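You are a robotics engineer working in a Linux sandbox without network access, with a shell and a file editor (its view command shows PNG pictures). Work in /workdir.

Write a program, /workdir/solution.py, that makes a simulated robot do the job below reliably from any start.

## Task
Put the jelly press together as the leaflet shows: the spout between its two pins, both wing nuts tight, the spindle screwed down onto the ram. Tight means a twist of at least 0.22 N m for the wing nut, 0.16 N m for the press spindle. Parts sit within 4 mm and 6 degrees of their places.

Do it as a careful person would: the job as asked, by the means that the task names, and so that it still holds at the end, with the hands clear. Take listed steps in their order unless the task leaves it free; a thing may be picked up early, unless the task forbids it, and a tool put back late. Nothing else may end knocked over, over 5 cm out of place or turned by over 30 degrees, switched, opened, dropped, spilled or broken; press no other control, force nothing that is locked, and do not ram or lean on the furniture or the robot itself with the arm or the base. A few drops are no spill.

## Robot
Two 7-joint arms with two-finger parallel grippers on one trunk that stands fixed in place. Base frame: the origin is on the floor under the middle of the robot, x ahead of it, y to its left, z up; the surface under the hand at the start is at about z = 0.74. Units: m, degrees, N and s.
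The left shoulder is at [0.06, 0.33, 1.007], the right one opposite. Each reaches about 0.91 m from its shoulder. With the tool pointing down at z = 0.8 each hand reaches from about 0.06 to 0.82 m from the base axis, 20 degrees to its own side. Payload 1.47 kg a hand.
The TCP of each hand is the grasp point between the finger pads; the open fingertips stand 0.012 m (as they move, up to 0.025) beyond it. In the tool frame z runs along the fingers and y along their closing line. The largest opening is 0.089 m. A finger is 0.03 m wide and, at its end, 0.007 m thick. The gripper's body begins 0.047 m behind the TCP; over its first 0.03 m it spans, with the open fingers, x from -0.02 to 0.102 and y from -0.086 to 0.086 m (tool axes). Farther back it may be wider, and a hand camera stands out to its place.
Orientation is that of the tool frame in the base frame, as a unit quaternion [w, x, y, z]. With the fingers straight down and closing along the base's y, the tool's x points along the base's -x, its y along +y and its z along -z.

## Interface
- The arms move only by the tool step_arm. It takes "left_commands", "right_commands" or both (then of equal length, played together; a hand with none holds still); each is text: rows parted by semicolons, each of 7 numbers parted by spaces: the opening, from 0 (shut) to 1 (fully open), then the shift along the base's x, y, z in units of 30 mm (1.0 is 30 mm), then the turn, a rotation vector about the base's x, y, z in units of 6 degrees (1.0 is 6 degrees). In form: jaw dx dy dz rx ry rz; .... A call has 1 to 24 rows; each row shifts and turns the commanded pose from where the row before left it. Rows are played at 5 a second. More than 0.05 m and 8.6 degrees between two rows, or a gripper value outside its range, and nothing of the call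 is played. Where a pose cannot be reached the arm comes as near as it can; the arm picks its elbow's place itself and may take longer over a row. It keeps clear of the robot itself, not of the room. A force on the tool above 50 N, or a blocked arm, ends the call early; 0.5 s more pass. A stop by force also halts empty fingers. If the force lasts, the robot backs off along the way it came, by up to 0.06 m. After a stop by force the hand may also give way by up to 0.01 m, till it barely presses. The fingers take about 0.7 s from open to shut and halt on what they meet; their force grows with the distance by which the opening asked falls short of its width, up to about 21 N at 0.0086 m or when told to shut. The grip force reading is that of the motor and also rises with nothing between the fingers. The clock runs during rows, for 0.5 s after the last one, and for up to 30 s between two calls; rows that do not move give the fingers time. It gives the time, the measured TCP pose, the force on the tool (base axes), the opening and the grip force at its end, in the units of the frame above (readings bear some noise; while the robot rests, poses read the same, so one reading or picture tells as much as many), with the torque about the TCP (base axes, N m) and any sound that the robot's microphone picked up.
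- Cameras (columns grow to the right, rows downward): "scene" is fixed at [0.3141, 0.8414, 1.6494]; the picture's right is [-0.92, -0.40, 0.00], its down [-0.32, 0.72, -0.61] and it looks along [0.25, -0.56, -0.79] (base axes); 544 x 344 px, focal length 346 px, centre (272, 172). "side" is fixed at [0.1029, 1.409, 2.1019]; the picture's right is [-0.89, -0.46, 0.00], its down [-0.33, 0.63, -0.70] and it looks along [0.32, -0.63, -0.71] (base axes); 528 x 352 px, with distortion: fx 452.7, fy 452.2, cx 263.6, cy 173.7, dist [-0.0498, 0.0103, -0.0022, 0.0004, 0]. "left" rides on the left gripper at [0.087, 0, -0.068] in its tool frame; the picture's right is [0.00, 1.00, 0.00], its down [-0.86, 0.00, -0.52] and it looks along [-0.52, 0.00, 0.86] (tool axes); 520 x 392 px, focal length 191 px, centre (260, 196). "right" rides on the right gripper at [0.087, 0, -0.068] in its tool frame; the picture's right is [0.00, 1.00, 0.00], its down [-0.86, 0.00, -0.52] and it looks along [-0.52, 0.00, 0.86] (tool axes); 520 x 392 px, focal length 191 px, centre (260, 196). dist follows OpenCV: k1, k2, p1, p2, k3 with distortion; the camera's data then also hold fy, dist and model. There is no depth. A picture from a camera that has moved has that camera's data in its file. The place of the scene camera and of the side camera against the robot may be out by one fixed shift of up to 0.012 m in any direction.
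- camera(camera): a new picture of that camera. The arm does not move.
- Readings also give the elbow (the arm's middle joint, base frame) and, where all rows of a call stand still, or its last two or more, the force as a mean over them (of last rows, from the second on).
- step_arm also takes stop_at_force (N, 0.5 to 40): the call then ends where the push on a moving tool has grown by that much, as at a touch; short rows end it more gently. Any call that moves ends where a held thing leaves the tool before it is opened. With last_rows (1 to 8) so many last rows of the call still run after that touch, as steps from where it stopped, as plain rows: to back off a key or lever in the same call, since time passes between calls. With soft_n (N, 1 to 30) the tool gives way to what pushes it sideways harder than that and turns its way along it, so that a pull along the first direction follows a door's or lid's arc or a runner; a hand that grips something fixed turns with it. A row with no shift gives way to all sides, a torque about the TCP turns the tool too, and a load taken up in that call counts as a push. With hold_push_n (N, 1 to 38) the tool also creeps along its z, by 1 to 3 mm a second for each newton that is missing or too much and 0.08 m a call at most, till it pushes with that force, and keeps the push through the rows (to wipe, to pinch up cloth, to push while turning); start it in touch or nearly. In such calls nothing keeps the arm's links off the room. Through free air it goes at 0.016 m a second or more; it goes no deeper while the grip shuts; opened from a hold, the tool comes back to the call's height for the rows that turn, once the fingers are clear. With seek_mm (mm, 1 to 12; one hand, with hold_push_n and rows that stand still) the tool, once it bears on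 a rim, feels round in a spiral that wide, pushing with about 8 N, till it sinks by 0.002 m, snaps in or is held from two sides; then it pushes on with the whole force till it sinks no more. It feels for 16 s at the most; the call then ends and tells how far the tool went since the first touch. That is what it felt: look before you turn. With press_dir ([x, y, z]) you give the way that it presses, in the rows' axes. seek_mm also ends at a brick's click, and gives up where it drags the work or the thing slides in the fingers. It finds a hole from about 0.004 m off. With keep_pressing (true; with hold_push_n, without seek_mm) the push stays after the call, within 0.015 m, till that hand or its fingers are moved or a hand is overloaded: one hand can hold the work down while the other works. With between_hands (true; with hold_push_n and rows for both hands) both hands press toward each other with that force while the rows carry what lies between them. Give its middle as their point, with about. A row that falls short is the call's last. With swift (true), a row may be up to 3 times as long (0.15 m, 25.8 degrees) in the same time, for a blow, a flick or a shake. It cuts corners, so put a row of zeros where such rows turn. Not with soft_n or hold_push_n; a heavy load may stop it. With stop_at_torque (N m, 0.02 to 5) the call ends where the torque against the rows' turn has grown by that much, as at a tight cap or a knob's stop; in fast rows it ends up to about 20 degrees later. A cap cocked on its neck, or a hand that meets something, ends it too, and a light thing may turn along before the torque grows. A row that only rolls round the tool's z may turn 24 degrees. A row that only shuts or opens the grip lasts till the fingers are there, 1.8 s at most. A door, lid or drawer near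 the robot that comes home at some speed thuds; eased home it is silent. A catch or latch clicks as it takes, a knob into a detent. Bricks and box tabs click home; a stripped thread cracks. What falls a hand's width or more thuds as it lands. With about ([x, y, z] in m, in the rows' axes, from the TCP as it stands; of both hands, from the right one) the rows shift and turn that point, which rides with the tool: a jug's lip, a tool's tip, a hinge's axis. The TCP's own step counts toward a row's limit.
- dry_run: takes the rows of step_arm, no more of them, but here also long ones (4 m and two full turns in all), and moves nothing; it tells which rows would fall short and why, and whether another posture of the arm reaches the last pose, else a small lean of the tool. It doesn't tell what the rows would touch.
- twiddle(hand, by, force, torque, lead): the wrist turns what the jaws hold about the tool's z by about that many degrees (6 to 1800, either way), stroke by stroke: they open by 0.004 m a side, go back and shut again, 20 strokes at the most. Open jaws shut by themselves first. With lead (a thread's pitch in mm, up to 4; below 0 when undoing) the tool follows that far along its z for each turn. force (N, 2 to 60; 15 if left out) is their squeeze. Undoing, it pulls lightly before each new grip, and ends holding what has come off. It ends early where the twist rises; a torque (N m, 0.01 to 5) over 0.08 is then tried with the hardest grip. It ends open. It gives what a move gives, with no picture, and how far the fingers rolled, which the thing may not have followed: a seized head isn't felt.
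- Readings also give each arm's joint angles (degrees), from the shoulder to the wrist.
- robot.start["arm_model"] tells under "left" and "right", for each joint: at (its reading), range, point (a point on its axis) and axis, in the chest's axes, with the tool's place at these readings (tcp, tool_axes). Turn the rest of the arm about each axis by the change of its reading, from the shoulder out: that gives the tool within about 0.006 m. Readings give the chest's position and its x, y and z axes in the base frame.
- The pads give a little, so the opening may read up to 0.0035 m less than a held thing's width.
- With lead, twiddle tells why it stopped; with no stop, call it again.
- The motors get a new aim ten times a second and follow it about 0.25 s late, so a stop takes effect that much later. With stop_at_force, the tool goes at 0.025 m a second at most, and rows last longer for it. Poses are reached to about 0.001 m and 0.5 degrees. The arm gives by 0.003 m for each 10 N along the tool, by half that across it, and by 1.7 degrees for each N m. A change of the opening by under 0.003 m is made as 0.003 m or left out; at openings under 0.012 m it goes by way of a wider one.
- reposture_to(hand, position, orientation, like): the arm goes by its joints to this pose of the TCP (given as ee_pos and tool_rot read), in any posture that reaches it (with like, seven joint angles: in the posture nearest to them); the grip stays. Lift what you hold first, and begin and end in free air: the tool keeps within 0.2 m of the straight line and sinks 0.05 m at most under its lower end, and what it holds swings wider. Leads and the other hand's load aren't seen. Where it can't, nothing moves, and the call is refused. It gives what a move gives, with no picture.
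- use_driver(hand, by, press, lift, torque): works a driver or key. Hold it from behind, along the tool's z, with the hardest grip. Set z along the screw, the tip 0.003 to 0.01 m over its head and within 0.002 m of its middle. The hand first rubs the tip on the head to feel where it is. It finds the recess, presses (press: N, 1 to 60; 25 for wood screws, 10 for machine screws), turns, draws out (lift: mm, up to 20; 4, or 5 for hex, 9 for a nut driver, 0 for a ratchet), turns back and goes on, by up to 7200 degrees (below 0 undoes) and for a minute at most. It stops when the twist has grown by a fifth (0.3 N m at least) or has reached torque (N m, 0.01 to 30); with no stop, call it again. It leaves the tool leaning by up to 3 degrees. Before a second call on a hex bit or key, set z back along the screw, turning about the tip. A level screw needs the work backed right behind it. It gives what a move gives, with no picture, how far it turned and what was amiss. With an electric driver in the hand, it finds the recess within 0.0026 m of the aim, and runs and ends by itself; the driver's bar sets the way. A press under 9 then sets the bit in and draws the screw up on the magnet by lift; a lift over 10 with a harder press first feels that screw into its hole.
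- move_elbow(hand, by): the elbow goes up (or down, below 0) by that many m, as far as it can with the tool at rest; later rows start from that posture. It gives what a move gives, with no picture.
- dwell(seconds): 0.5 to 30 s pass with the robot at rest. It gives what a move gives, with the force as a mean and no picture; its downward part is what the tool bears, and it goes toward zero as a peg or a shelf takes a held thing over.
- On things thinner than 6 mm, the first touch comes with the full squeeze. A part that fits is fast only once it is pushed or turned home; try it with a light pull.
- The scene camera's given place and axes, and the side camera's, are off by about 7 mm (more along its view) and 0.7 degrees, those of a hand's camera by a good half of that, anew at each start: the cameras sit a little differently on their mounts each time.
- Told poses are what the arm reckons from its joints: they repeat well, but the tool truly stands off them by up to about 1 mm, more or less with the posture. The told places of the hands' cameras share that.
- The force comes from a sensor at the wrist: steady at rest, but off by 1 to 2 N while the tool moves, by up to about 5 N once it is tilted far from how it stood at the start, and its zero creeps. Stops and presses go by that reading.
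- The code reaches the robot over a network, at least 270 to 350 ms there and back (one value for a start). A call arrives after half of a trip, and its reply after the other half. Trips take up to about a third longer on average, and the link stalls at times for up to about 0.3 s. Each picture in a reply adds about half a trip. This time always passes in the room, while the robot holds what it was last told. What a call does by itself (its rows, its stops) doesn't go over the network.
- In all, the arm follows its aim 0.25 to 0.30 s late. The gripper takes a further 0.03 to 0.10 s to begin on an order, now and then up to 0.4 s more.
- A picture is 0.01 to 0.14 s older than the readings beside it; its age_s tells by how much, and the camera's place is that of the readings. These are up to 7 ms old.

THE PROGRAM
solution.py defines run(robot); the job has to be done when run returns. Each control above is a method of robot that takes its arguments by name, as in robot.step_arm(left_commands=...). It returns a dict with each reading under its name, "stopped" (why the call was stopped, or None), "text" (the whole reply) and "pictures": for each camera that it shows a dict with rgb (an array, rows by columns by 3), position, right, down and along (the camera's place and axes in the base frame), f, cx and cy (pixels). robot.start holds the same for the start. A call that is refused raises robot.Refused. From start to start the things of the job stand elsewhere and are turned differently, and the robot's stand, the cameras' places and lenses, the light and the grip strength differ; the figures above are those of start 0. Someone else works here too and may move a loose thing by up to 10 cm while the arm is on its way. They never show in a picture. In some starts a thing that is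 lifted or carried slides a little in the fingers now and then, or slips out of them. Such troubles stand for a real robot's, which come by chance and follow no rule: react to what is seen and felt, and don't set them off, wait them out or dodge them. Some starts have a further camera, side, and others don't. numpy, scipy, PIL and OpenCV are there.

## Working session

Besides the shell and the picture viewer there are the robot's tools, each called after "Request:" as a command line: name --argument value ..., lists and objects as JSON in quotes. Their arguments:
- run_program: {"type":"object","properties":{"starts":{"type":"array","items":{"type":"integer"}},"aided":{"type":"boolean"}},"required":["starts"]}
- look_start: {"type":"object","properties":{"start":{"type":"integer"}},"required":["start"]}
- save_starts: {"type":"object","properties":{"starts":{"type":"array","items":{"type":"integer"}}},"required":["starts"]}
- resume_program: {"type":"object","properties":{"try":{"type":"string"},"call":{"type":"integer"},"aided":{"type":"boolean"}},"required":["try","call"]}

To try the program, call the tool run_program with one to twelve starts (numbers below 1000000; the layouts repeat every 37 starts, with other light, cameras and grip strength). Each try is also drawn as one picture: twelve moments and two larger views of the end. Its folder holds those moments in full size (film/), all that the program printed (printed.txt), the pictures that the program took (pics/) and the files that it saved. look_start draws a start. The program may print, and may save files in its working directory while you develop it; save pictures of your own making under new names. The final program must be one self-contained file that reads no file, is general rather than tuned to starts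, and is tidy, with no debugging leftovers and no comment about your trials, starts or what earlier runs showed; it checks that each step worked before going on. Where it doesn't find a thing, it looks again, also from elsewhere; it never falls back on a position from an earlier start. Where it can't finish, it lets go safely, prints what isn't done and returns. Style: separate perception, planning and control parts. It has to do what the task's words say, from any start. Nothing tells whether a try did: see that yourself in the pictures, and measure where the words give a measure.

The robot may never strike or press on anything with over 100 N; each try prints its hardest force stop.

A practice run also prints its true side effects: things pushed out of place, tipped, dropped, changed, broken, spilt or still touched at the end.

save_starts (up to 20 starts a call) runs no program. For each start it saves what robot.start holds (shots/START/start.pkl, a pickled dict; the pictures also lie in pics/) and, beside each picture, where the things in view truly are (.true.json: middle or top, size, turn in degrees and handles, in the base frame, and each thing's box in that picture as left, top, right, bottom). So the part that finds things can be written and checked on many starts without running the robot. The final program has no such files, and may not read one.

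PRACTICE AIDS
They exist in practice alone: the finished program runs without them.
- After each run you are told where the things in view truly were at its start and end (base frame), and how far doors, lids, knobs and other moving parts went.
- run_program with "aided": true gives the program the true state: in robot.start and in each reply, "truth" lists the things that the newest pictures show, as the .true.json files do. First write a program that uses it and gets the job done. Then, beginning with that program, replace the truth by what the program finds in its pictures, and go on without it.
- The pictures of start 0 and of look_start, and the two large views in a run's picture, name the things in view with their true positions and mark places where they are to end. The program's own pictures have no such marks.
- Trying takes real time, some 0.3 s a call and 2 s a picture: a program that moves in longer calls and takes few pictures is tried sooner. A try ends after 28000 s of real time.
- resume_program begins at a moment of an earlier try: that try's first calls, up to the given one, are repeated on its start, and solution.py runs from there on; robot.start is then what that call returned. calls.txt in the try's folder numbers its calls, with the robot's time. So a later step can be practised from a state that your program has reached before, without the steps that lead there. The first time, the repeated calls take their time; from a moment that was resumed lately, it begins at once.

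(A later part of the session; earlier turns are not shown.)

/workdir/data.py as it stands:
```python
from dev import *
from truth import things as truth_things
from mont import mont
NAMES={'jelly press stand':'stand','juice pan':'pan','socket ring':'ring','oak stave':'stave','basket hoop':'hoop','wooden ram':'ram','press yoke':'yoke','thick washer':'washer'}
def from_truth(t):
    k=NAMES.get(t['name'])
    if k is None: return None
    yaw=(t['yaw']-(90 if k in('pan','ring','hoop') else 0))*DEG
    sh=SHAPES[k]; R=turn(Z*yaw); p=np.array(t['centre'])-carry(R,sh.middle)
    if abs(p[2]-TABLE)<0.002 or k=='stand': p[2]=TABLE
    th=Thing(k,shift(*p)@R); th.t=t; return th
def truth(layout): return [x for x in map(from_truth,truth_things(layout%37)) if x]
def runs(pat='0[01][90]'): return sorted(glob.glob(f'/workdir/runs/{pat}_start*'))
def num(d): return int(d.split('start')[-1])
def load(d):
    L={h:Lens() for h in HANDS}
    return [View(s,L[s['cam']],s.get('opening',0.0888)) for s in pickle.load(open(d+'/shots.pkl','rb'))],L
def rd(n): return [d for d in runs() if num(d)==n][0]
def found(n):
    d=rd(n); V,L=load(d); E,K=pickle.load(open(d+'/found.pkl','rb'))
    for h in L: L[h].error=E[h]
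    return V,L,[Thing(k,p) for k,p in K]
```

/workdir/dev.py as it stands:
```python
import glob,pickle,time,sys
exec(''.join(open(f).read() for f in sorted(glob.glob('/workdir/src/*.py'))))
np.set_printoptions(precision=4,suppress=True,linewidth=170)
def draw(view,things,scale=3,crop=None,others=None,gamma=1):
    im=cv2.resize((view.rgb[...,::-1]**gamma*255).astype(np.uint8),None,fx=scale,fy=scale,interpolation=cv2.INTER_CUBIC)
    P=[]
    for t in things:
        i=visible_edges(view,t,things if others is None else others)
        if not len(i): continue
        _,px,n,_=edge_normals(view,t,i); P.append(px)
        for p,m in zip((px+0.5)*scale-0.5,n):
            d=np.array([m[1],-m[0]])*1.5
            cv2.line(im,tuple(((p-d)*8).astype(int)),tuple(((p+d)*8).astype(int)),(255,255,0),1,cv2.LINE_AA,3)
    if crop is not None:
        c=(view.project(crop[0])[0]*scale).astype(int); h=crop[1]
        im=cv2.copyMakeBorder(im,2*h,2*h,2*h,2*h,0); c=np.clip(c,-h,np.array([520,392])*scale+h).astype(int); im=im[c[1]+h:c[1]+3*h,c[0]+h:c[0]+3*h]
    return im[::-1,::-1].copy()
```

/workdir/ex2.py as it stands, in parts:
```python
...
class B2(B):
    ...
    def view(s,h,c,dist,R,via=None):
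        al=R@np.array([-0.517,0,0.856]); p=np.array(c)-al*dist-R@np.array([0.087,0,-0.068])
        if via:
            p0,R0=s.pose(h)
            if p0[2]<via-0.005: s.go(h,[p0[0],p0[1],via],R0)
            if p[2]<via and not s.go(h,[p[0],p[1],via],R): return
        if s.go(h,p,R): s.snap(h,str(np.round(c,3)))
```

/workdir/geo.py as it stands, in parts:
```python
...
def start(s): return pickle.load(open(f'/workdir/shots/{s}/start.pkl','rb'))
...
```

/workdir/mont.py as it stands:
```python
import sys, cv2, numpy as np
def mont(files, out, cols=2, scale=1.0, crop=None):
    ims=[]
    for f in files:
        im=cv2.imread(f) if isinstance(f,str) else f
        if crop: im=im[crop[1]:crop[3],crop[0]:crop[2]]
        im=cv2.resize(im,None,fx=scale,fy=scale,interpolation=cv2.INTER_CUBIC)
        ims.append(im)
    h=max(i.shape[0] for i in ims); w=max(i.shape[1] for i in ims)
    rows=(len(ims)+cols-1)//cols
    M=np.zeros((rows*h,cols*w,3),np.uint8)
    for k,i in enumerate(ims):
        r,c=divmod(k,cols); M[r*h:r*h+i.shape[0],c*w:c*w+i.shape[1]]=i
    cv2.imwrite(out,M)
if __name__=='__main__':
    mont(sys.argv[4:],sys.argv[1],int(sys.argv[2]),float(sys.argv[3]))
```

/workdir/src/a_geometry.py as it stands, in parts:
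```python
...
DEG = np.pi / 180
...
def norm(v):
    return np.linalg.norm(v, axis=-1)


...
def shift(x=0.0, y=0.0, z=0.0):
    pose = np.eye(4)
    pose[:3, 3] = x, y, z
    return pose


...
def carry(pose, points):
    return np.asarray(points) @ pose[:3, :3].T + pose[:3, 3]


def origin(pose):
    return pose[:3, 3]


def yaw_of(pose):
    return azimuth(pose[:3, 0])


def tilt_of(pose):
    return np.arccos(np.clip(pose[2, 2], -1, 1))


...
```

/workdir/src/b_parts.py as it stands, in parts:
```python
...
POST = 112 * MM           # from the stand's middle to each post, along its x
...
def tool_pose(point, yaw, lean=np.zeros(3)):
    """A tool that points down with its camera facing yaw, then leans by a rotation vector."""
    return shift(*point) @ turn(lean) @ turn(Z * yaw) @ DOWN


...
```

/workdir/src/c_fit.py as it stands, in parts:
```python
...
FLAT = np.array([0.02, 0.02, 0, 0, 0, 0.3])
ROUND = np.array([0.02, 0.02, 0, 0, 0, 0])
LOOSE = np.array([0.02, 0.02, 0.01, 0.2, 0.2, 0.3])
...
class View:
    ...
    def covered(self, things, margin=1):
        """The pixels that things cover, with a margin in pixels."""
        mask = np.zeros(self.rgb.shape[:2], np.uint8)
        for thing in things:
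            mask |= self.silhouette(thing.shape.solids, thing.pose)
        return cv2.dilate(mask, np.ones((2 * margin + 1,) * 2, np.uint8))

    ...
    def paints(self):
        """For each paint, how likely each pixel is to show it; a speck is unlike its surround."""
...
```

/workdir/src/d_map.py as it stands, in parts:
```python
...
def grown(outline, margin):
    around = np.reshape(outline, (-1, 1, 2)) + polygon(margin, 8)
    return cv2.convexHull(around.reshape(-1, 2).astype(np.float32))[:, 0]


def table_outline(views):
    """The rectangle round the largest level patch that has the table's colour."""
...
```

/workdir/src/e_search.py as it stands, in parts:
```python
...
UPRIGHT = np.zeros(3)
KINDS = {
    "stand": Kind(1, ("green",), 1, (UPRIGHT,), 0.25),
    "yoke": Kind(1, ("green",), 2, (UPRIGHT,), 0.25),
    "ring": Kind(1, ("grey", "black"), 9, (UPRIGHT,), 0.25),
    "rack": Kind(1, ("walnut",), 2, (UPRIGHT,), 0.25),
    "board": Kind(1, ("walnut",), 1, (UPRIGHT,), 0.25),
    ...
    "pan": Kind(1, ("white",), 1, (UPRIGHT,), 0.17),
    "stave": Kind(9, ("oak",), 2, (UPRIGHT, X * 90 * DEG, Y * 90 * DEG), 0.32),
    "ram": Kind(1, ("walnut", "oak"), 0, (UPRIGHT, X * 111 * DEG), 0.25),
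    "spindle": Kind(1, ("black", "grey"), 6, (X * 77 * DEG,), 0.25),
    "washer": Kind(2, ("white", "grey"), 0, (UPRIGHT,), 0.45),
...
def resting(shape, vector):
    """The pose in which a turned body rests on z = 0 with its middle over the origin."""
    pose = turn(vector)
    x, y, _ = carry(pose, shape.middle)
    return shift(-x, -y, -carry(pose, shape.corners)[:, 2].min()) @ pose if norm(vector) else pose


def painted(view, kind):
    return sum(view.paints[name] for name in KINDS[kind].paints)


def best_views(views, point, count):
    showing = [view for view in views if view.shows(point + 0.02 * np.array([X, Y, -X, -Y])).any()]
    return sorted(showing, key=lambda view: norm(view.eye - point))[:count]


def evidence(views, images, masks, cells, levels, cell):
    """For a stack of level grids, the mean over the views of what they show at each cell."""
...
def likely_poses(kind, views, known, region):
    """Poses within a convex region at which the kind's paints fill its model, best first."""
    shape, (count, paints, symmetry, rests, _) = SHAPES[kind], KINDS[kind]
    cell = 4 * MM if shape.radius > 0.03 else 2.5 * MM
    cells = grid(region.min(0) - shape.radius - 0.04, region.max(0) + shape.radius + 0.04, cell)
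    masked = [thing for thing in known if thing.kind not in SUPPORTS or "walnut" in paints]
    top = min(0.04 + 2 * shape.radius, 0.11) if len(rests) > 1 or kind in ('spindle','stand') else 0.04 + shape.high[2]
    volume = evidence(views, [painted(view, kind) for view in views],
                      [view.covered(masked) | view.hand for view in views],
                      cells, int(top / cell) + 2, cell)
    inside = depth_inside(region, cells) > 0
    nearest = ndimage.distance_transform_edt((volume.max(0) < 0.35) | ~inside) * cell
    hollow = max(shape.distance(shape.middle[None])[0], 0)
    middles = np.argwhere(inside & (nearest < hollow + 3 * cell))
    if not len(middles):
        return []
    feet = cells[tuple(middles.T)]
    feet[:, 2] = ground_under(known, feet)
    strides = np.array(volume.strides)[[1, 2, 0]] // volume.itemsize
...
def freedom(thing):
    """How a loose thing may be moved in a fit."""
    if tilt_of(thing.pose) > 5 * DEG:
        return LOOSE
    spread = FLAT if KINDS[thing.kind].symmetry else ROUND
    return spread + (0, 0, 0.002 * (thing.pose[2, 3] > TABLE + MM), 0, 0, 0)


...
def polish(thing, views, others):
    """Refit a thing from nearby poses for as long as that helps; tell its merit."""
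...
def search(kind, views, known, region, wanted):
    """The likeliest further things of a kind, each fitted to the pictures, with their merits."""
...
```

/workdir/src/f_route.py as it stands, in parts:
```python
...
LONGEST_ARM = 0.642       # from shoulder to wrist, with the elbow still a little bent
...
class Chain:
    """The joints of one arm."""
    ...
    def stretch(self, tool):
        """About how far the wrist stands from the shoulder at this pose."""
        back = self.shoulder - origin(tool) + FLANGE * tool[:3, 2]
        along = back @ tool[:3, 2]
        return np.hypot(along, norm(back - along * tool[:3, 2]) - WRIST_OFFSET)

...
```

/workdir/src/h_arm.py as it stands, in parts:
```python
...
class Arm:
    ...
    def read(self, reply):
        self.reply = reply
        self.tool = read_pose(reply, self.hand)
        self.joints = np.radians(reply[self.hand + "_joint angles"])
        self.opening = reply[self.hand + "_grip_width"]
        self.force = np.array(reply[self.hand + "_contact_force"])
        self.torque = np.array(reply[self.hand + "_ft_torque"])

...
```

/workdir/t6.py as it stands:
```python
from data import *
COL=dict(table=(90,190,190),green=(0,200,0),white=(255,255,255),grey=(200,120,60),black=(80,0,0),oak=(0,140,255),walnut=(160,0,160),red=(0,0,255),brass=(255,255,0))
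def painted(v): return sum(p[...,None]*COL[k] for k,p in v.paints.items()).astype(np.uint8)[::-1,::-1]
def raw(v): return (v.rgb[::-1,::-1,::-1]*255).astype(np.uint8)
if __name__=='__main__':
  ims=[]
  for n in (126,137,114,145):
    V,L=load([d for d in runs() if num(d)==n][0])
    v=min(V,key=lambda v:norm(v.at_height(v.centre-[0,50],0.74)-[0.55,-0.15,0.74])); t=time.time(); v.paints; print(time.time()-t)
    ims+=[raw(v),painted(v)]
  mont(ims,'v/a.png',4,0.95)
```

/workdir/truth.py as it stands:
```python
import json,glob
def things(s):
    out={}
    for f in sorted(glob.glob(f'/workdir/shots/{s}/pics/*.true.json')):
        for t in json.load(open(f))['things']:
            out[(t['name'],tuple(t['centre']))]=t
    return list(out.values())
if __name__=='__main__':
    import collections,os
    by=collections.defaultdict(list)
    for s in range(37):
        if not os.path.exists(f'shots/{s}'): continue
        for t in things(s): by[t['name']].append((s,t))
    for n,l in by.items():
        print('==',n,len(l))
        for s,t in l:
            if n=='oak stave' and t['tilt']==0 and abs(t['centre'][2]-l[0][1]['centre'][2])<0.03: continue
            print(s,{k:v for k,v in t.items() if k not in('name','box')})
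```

```bash
cd /workdir && export OMP_NUM_THREADS=1 OPENBLAS_NUM_THREADS=1 && python - <<'E'
p='src/e_search.py'; s=open(p).read()
s=s.replace("6, (X * 77 * DEG,), 0.25)","6, (X * 90 * DEG,), 0.25)")
s=s.replace('''    if tilt_of(thing.pose) > 5 * DEG:
        return LOOSE
    spread = FLAT if KINDS[thing.kind].symmetry else ROUND
''','''    lying = tilt_of(thing.pose) > 5 * DEG
    if lying and thing.kind == "stave":
        return LOOSE
    spread = FLAT if KINDS[thing.kind].symmetry or lying else ROUND
''')
open(p,'w').write(s)
E
cat > t12.py <<'E'
from t6 import *
from dev import painted as pk
ims=[]
V,L,K=found(137); t=[x for x in truth(137) if x.kind=='stand'][0]
R=search('stand',V,K,grown(table_outline(V),0.02),1); print([(origin(r.pose),yaw_of(r.pose)/DEG,m) for r,m in R],origin(t.pose),yaw_of(t.pose)/DEG)
P=likely_poses('stand',V,K,grown(table_outline(V),0.02)); print([(origin(p)[:2].round(3).tolist(),round(yaw_of(p)/DEG)) for p in P[:12]])
print(polish(t,V,K))
for v in best_views(V,t.middle,4): ims.append(draw(v,[t],1.7,(t.middle,230)))
V,L,K=found(147)
for x in truth(147):
    if x.kind=='stave' and min(norm(x.middle-k.middle) for k in K)>0.01:
        print(x.t)
        for v in best_views(V,x.middle,4): ims.append(draw(v,[k for k in K if k.kind=='stave'],2.6,(x.middle,230),K))
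mont(ims,'v/a.png',4,1)
E
python t12.py
```

```text
[(array([0.6505, 0.2701, 0.74  ]), np.float64(-95.43480633335831), np.float64(0.20042934026203219)), (array([0.626, 0.252, 0.74 ]), np.float64(22.624204372483252), np.float64(0.11369259734215316)), (array([0.6213, 0.2636, 0.74  ]), np.float64(29.13356403101779), np.float64(0.11157250940560774)), (array([0.6643, 0.2565, 0.74  ]), np.float64(87.00278051251668), np.float64(0.10984916237824648)), (array([0.6105, 0.298 , 0.74  ]), np.float64(20.60435942971707), np.float64(0.08514514059872356))] [0.649 0.271 0.74 ] -173.0
[([0.649, 0.267], -96), ([0.649, 0.271], 84), ([0.649, 0.267], -98), ([0.649, 0.271], -71), ([0.653, 0.271], 98), ([0.649, 0.271], -73), ([0.649, 0.271], 89), ([0.649, 0.271], 82), ([0.649, 0.275], 112), ([0.649, 0.271], -68), ([0.653, 0.275], 100), ([0.653, 0.275], 107)]
0.41882007895714474
{'name': 'oak stave', 'centre': [0.39, -0.181, 0.787], 'size': [0.031, 0.012, 0.095], 'yaw': 56.0, 'tilt': 0, 'foot_top_z': [0.74, 0.835], 'box': [177, 175, 193, 196]}
```

View /workdir/v/a.png

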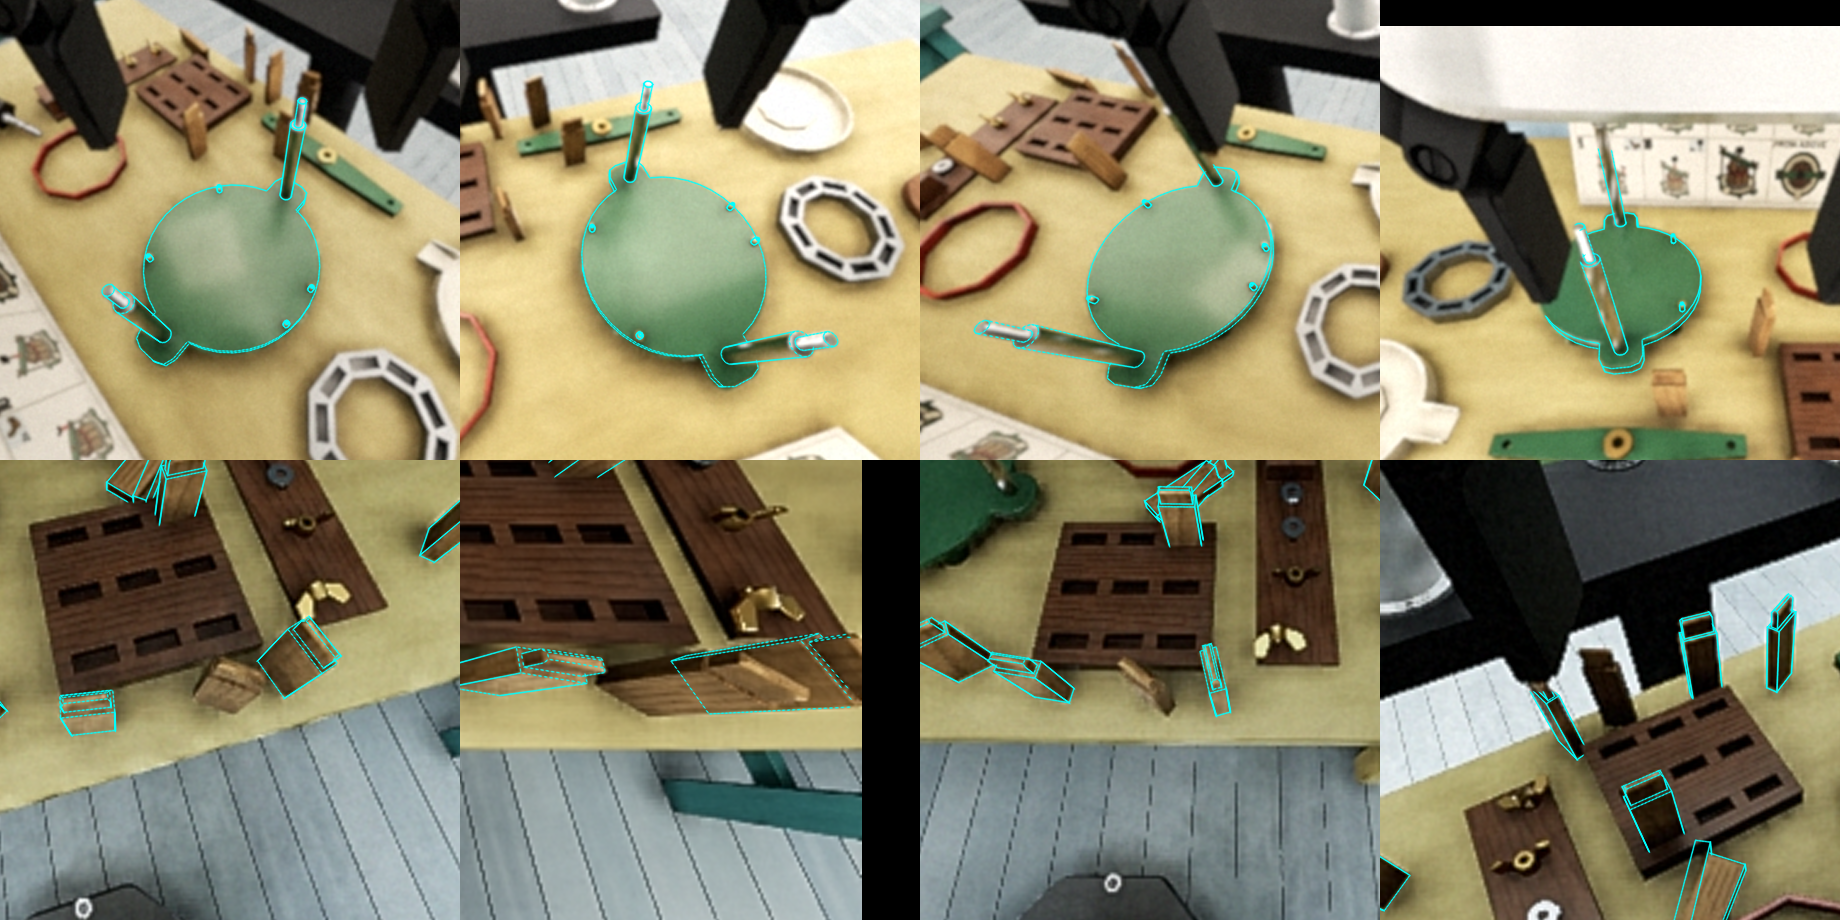

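```bash
cd /workdir && export OMP_NUM_THREADS=1 OPENBLAS_NUM_THREADS=1 && python - <<'E'
p='src/e_search.py'; s=open(p).read()
s=s.replace('''    volume = evidence(views, [painted(view, kind) for view in views],
                      [view.covered(masked) | view.hand for view in views],
                      cells, int(top / cell) + 2, cell)
''','''    images = [np.maximum(painted(view, kind), 0.3 - 0.3 * view.paints["table"])
              if kind != "nut" else painted(view, kind) for view in views]
    volume = evidence(views, images, [view.covered(masked) | view.hand for view in views],
                      cells, int(top / cell) + 2, cell)
''')
s=s.replace('''top = min(0.04 + 2 * shape.radius, 0.11) if len(rests) > 1 or kind in ('spindle','stand') else 0.04 + shape.high[2]''','''top = 0.02 + max(carry(resting(shape, vector), shape.corners)[:, 2].max() for vector in rests)''')
s=s.replace('''(UPRIGHT, X * 90 * DEG, Y * 90 * DEG), 0.32)''','''(UPRIGHT, X * 90 * DEG, Y * 90 * DEG), 0.37)''')
open(p,'w').write(s)
E
(python t7.py 111 125 113 114 117 119 123 > a.log &  python t7.py 126 134 137 142 143 145 147 > b.log; wait; cat a.log b.log)
cat > t14.py <<'E'
from data import *
S=pickle.load(open('shots/0/start.pkl','rb'))
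chest=shift(*S["chest position"]); C=Chain(S['arm_model']['left'],chest); CR=Chain(S['arm_model']['right'],chest)
o=[]
for n in range(37):
    t=[x for x in truth(n) if x.kind=='stand'][0]
    e=[min(c.stretch(tool_pose(carry(t.pose,(s*POST,0,0.24)),0)) for c in (C,CR))-LONGEST_ARM for s in(1,-1)]
    o.append('%d:%.0f'%(n,max(e)*1e3))
print(' '.join(o))
E
python t14.py
```

```text
111 st64 yo66 ri72 ra67 bo55 ho60 pa63 sta 70 70 69 69 68 66 64 63 58| ram 67| spi 72| C2 was 80 77| nut 69L102 58L102|40 err [-0.  -0.4] [0.28 0.33] ['0.2', '0.2'] 48s
125 st53 yo59 ri53 ra64 bo50 ho43 pa39 sta 56 55 53 51 51 50 50 49 47| ram 54| spi 63| C3 was 75 63| nut 56L102 56L102|54 !stave(3,-0) err [0.9 0.2] [0.58 0.58] ['0.1', '0.9'] 68s
113 st55 yo47 ri49 ra48 bo53 ho43 pa42 sta 61 60 58 58 57 55 55 54 48| ram 53| spi 53L90|2 C3 was 73 72| nut 62L102 61L102|51 err [0.4 0.3] [0.39 0.59] ['2.0', '0.7'] 55s
114 st40 yo41 ri50 ra46 bo46 ho34 pa37 sta 62 59 58 57 57 55 55 53 48| ram 60| spi 62| C4 was 78 74| nut 59L102 58|50 err [-0.7 -0.4] [0.45 0.39] ['1.1', '0.4'] 60s
117 st67 yo66 ri73 ra63 bo49 ho57 pa54 sta 62 61 59 53 52L90 52 50 47 43|16 ram 68| spi 50L90|2 C3 was 79 78| nut 53 52|52 err [-0.3 -0.3] [0.36 0.41] ['0.1', '1.1'] 62s
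119 st66 yo67 ri73 ra61 bo53 ho45 pa63 sta 68 66 63 63 62L90 61 61 59 57| ram 68| spi 52L90|8 C2 was 71 69| nut 63 60|56 err [-0.7 -0.5] [0.38 0.49] ['0.1', '0.5'] 63s
123 st55 yo67 ri63 ra57 bo47 ho49 pa51 sta 60 60 57 57 55 55 51 48 43|14 ram 49| spi 63| C2 was 73 68| nut 61L102 59| !ram(4,0) err [0.5 0.2] [0.54 0.77] ['0.2', '0.1'] 51s
126 st28 yo37 ri29 ra58 bo64 ho46 pa-17 sta 65 64 62 62 52 51 49 41 16L84|15 ram 48|12 spi 59L90|3 C11 was 82 78| nut 67 59L102|56 !stave(63,40) err [-0.1  0.1] [0.42 0.35] ['0.5', '0.2'] 69s
134 st63 yo69 ri70 ra66 bo56 ho55 pa60 sta 68 68 68 67 67L90 62 59 58 57| ram 66| spi 65L90|2 C2 was 78 77| nut 67 65L102| err [ 0.5 -0.6] [0.57 0.5 ] ['0.3', '0.1'] 50s
137 st43 yo47 ri49 ra57 bo52 ho45 pa29 sta 52 52 51 50 46L90 46 44 42 42|21 ram 46| spi 10L90|10 C5 was 74 73| nut 58L102 54|53 !stand(2,-0) !stave(2,-4) err [0.9 0.4] [0.3  0.74] ['0.1', '0.2'] 83s
142 st67 yo72 ri71 ra66 bo52 ho54 pa41 sta 69 68 67 63 63 61 61 60 60|21 ram 67| spi 69| C3 was 76 70| nut 65 58L102| err [ 0.2 -0.2] [0.35 0.26] ['0.1', '0.4'] 51s
143 st70 yo71 ri74 ra67 bo58 ho64 pa56 sta 72 72 70 68 65 64 61 57 56L80|43 ram 65| spi 62L90|3 C3 was 77 22|20 nut 72 58L102|49 !ram(2,0) err [0.6 0.6] [0.4  0.24] ['0.1', '0.4'] 45s
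145 st65 yo69 ri64 ra70 bo58 ho56 pa42 sta 67 67 67L88 66 66 63 63 62 58| ram 66| spi 62L90|3 C4 was 78 78| nut 69 61| err [ 0.5 -0.6] [0.54 0.41] ['0.1', '0.2'] 49s
147 st63 yo70 ri74 ra65 bo55 ho49 pa55 sta 66 65 63 62L91 62 59 57 48 33L81|22 ram 61| spi 62L90|5 C4 was 79 78| nut 70 53|51 !stave(51,-40) err [0.9 0.4] [0.31 0.46] ['0.1', '1.1'] 60s
0:83 1:-54 2:-45 3:-19 4:-85 5:-123 6:-85 7:-109 8:-47 9:-82 10:-56 11:-56 12:-2 13:-40 14:-86 15:-70 16:-7 17:43 18:-41 19:8 20:-29 21:5 22:-35 23:4 24:-128 25:-91 26:21 27:10 28:-141 29:-101 30:-2 31:-54 32:-58 33:-76 34:-38 35:-28 36:-67
```

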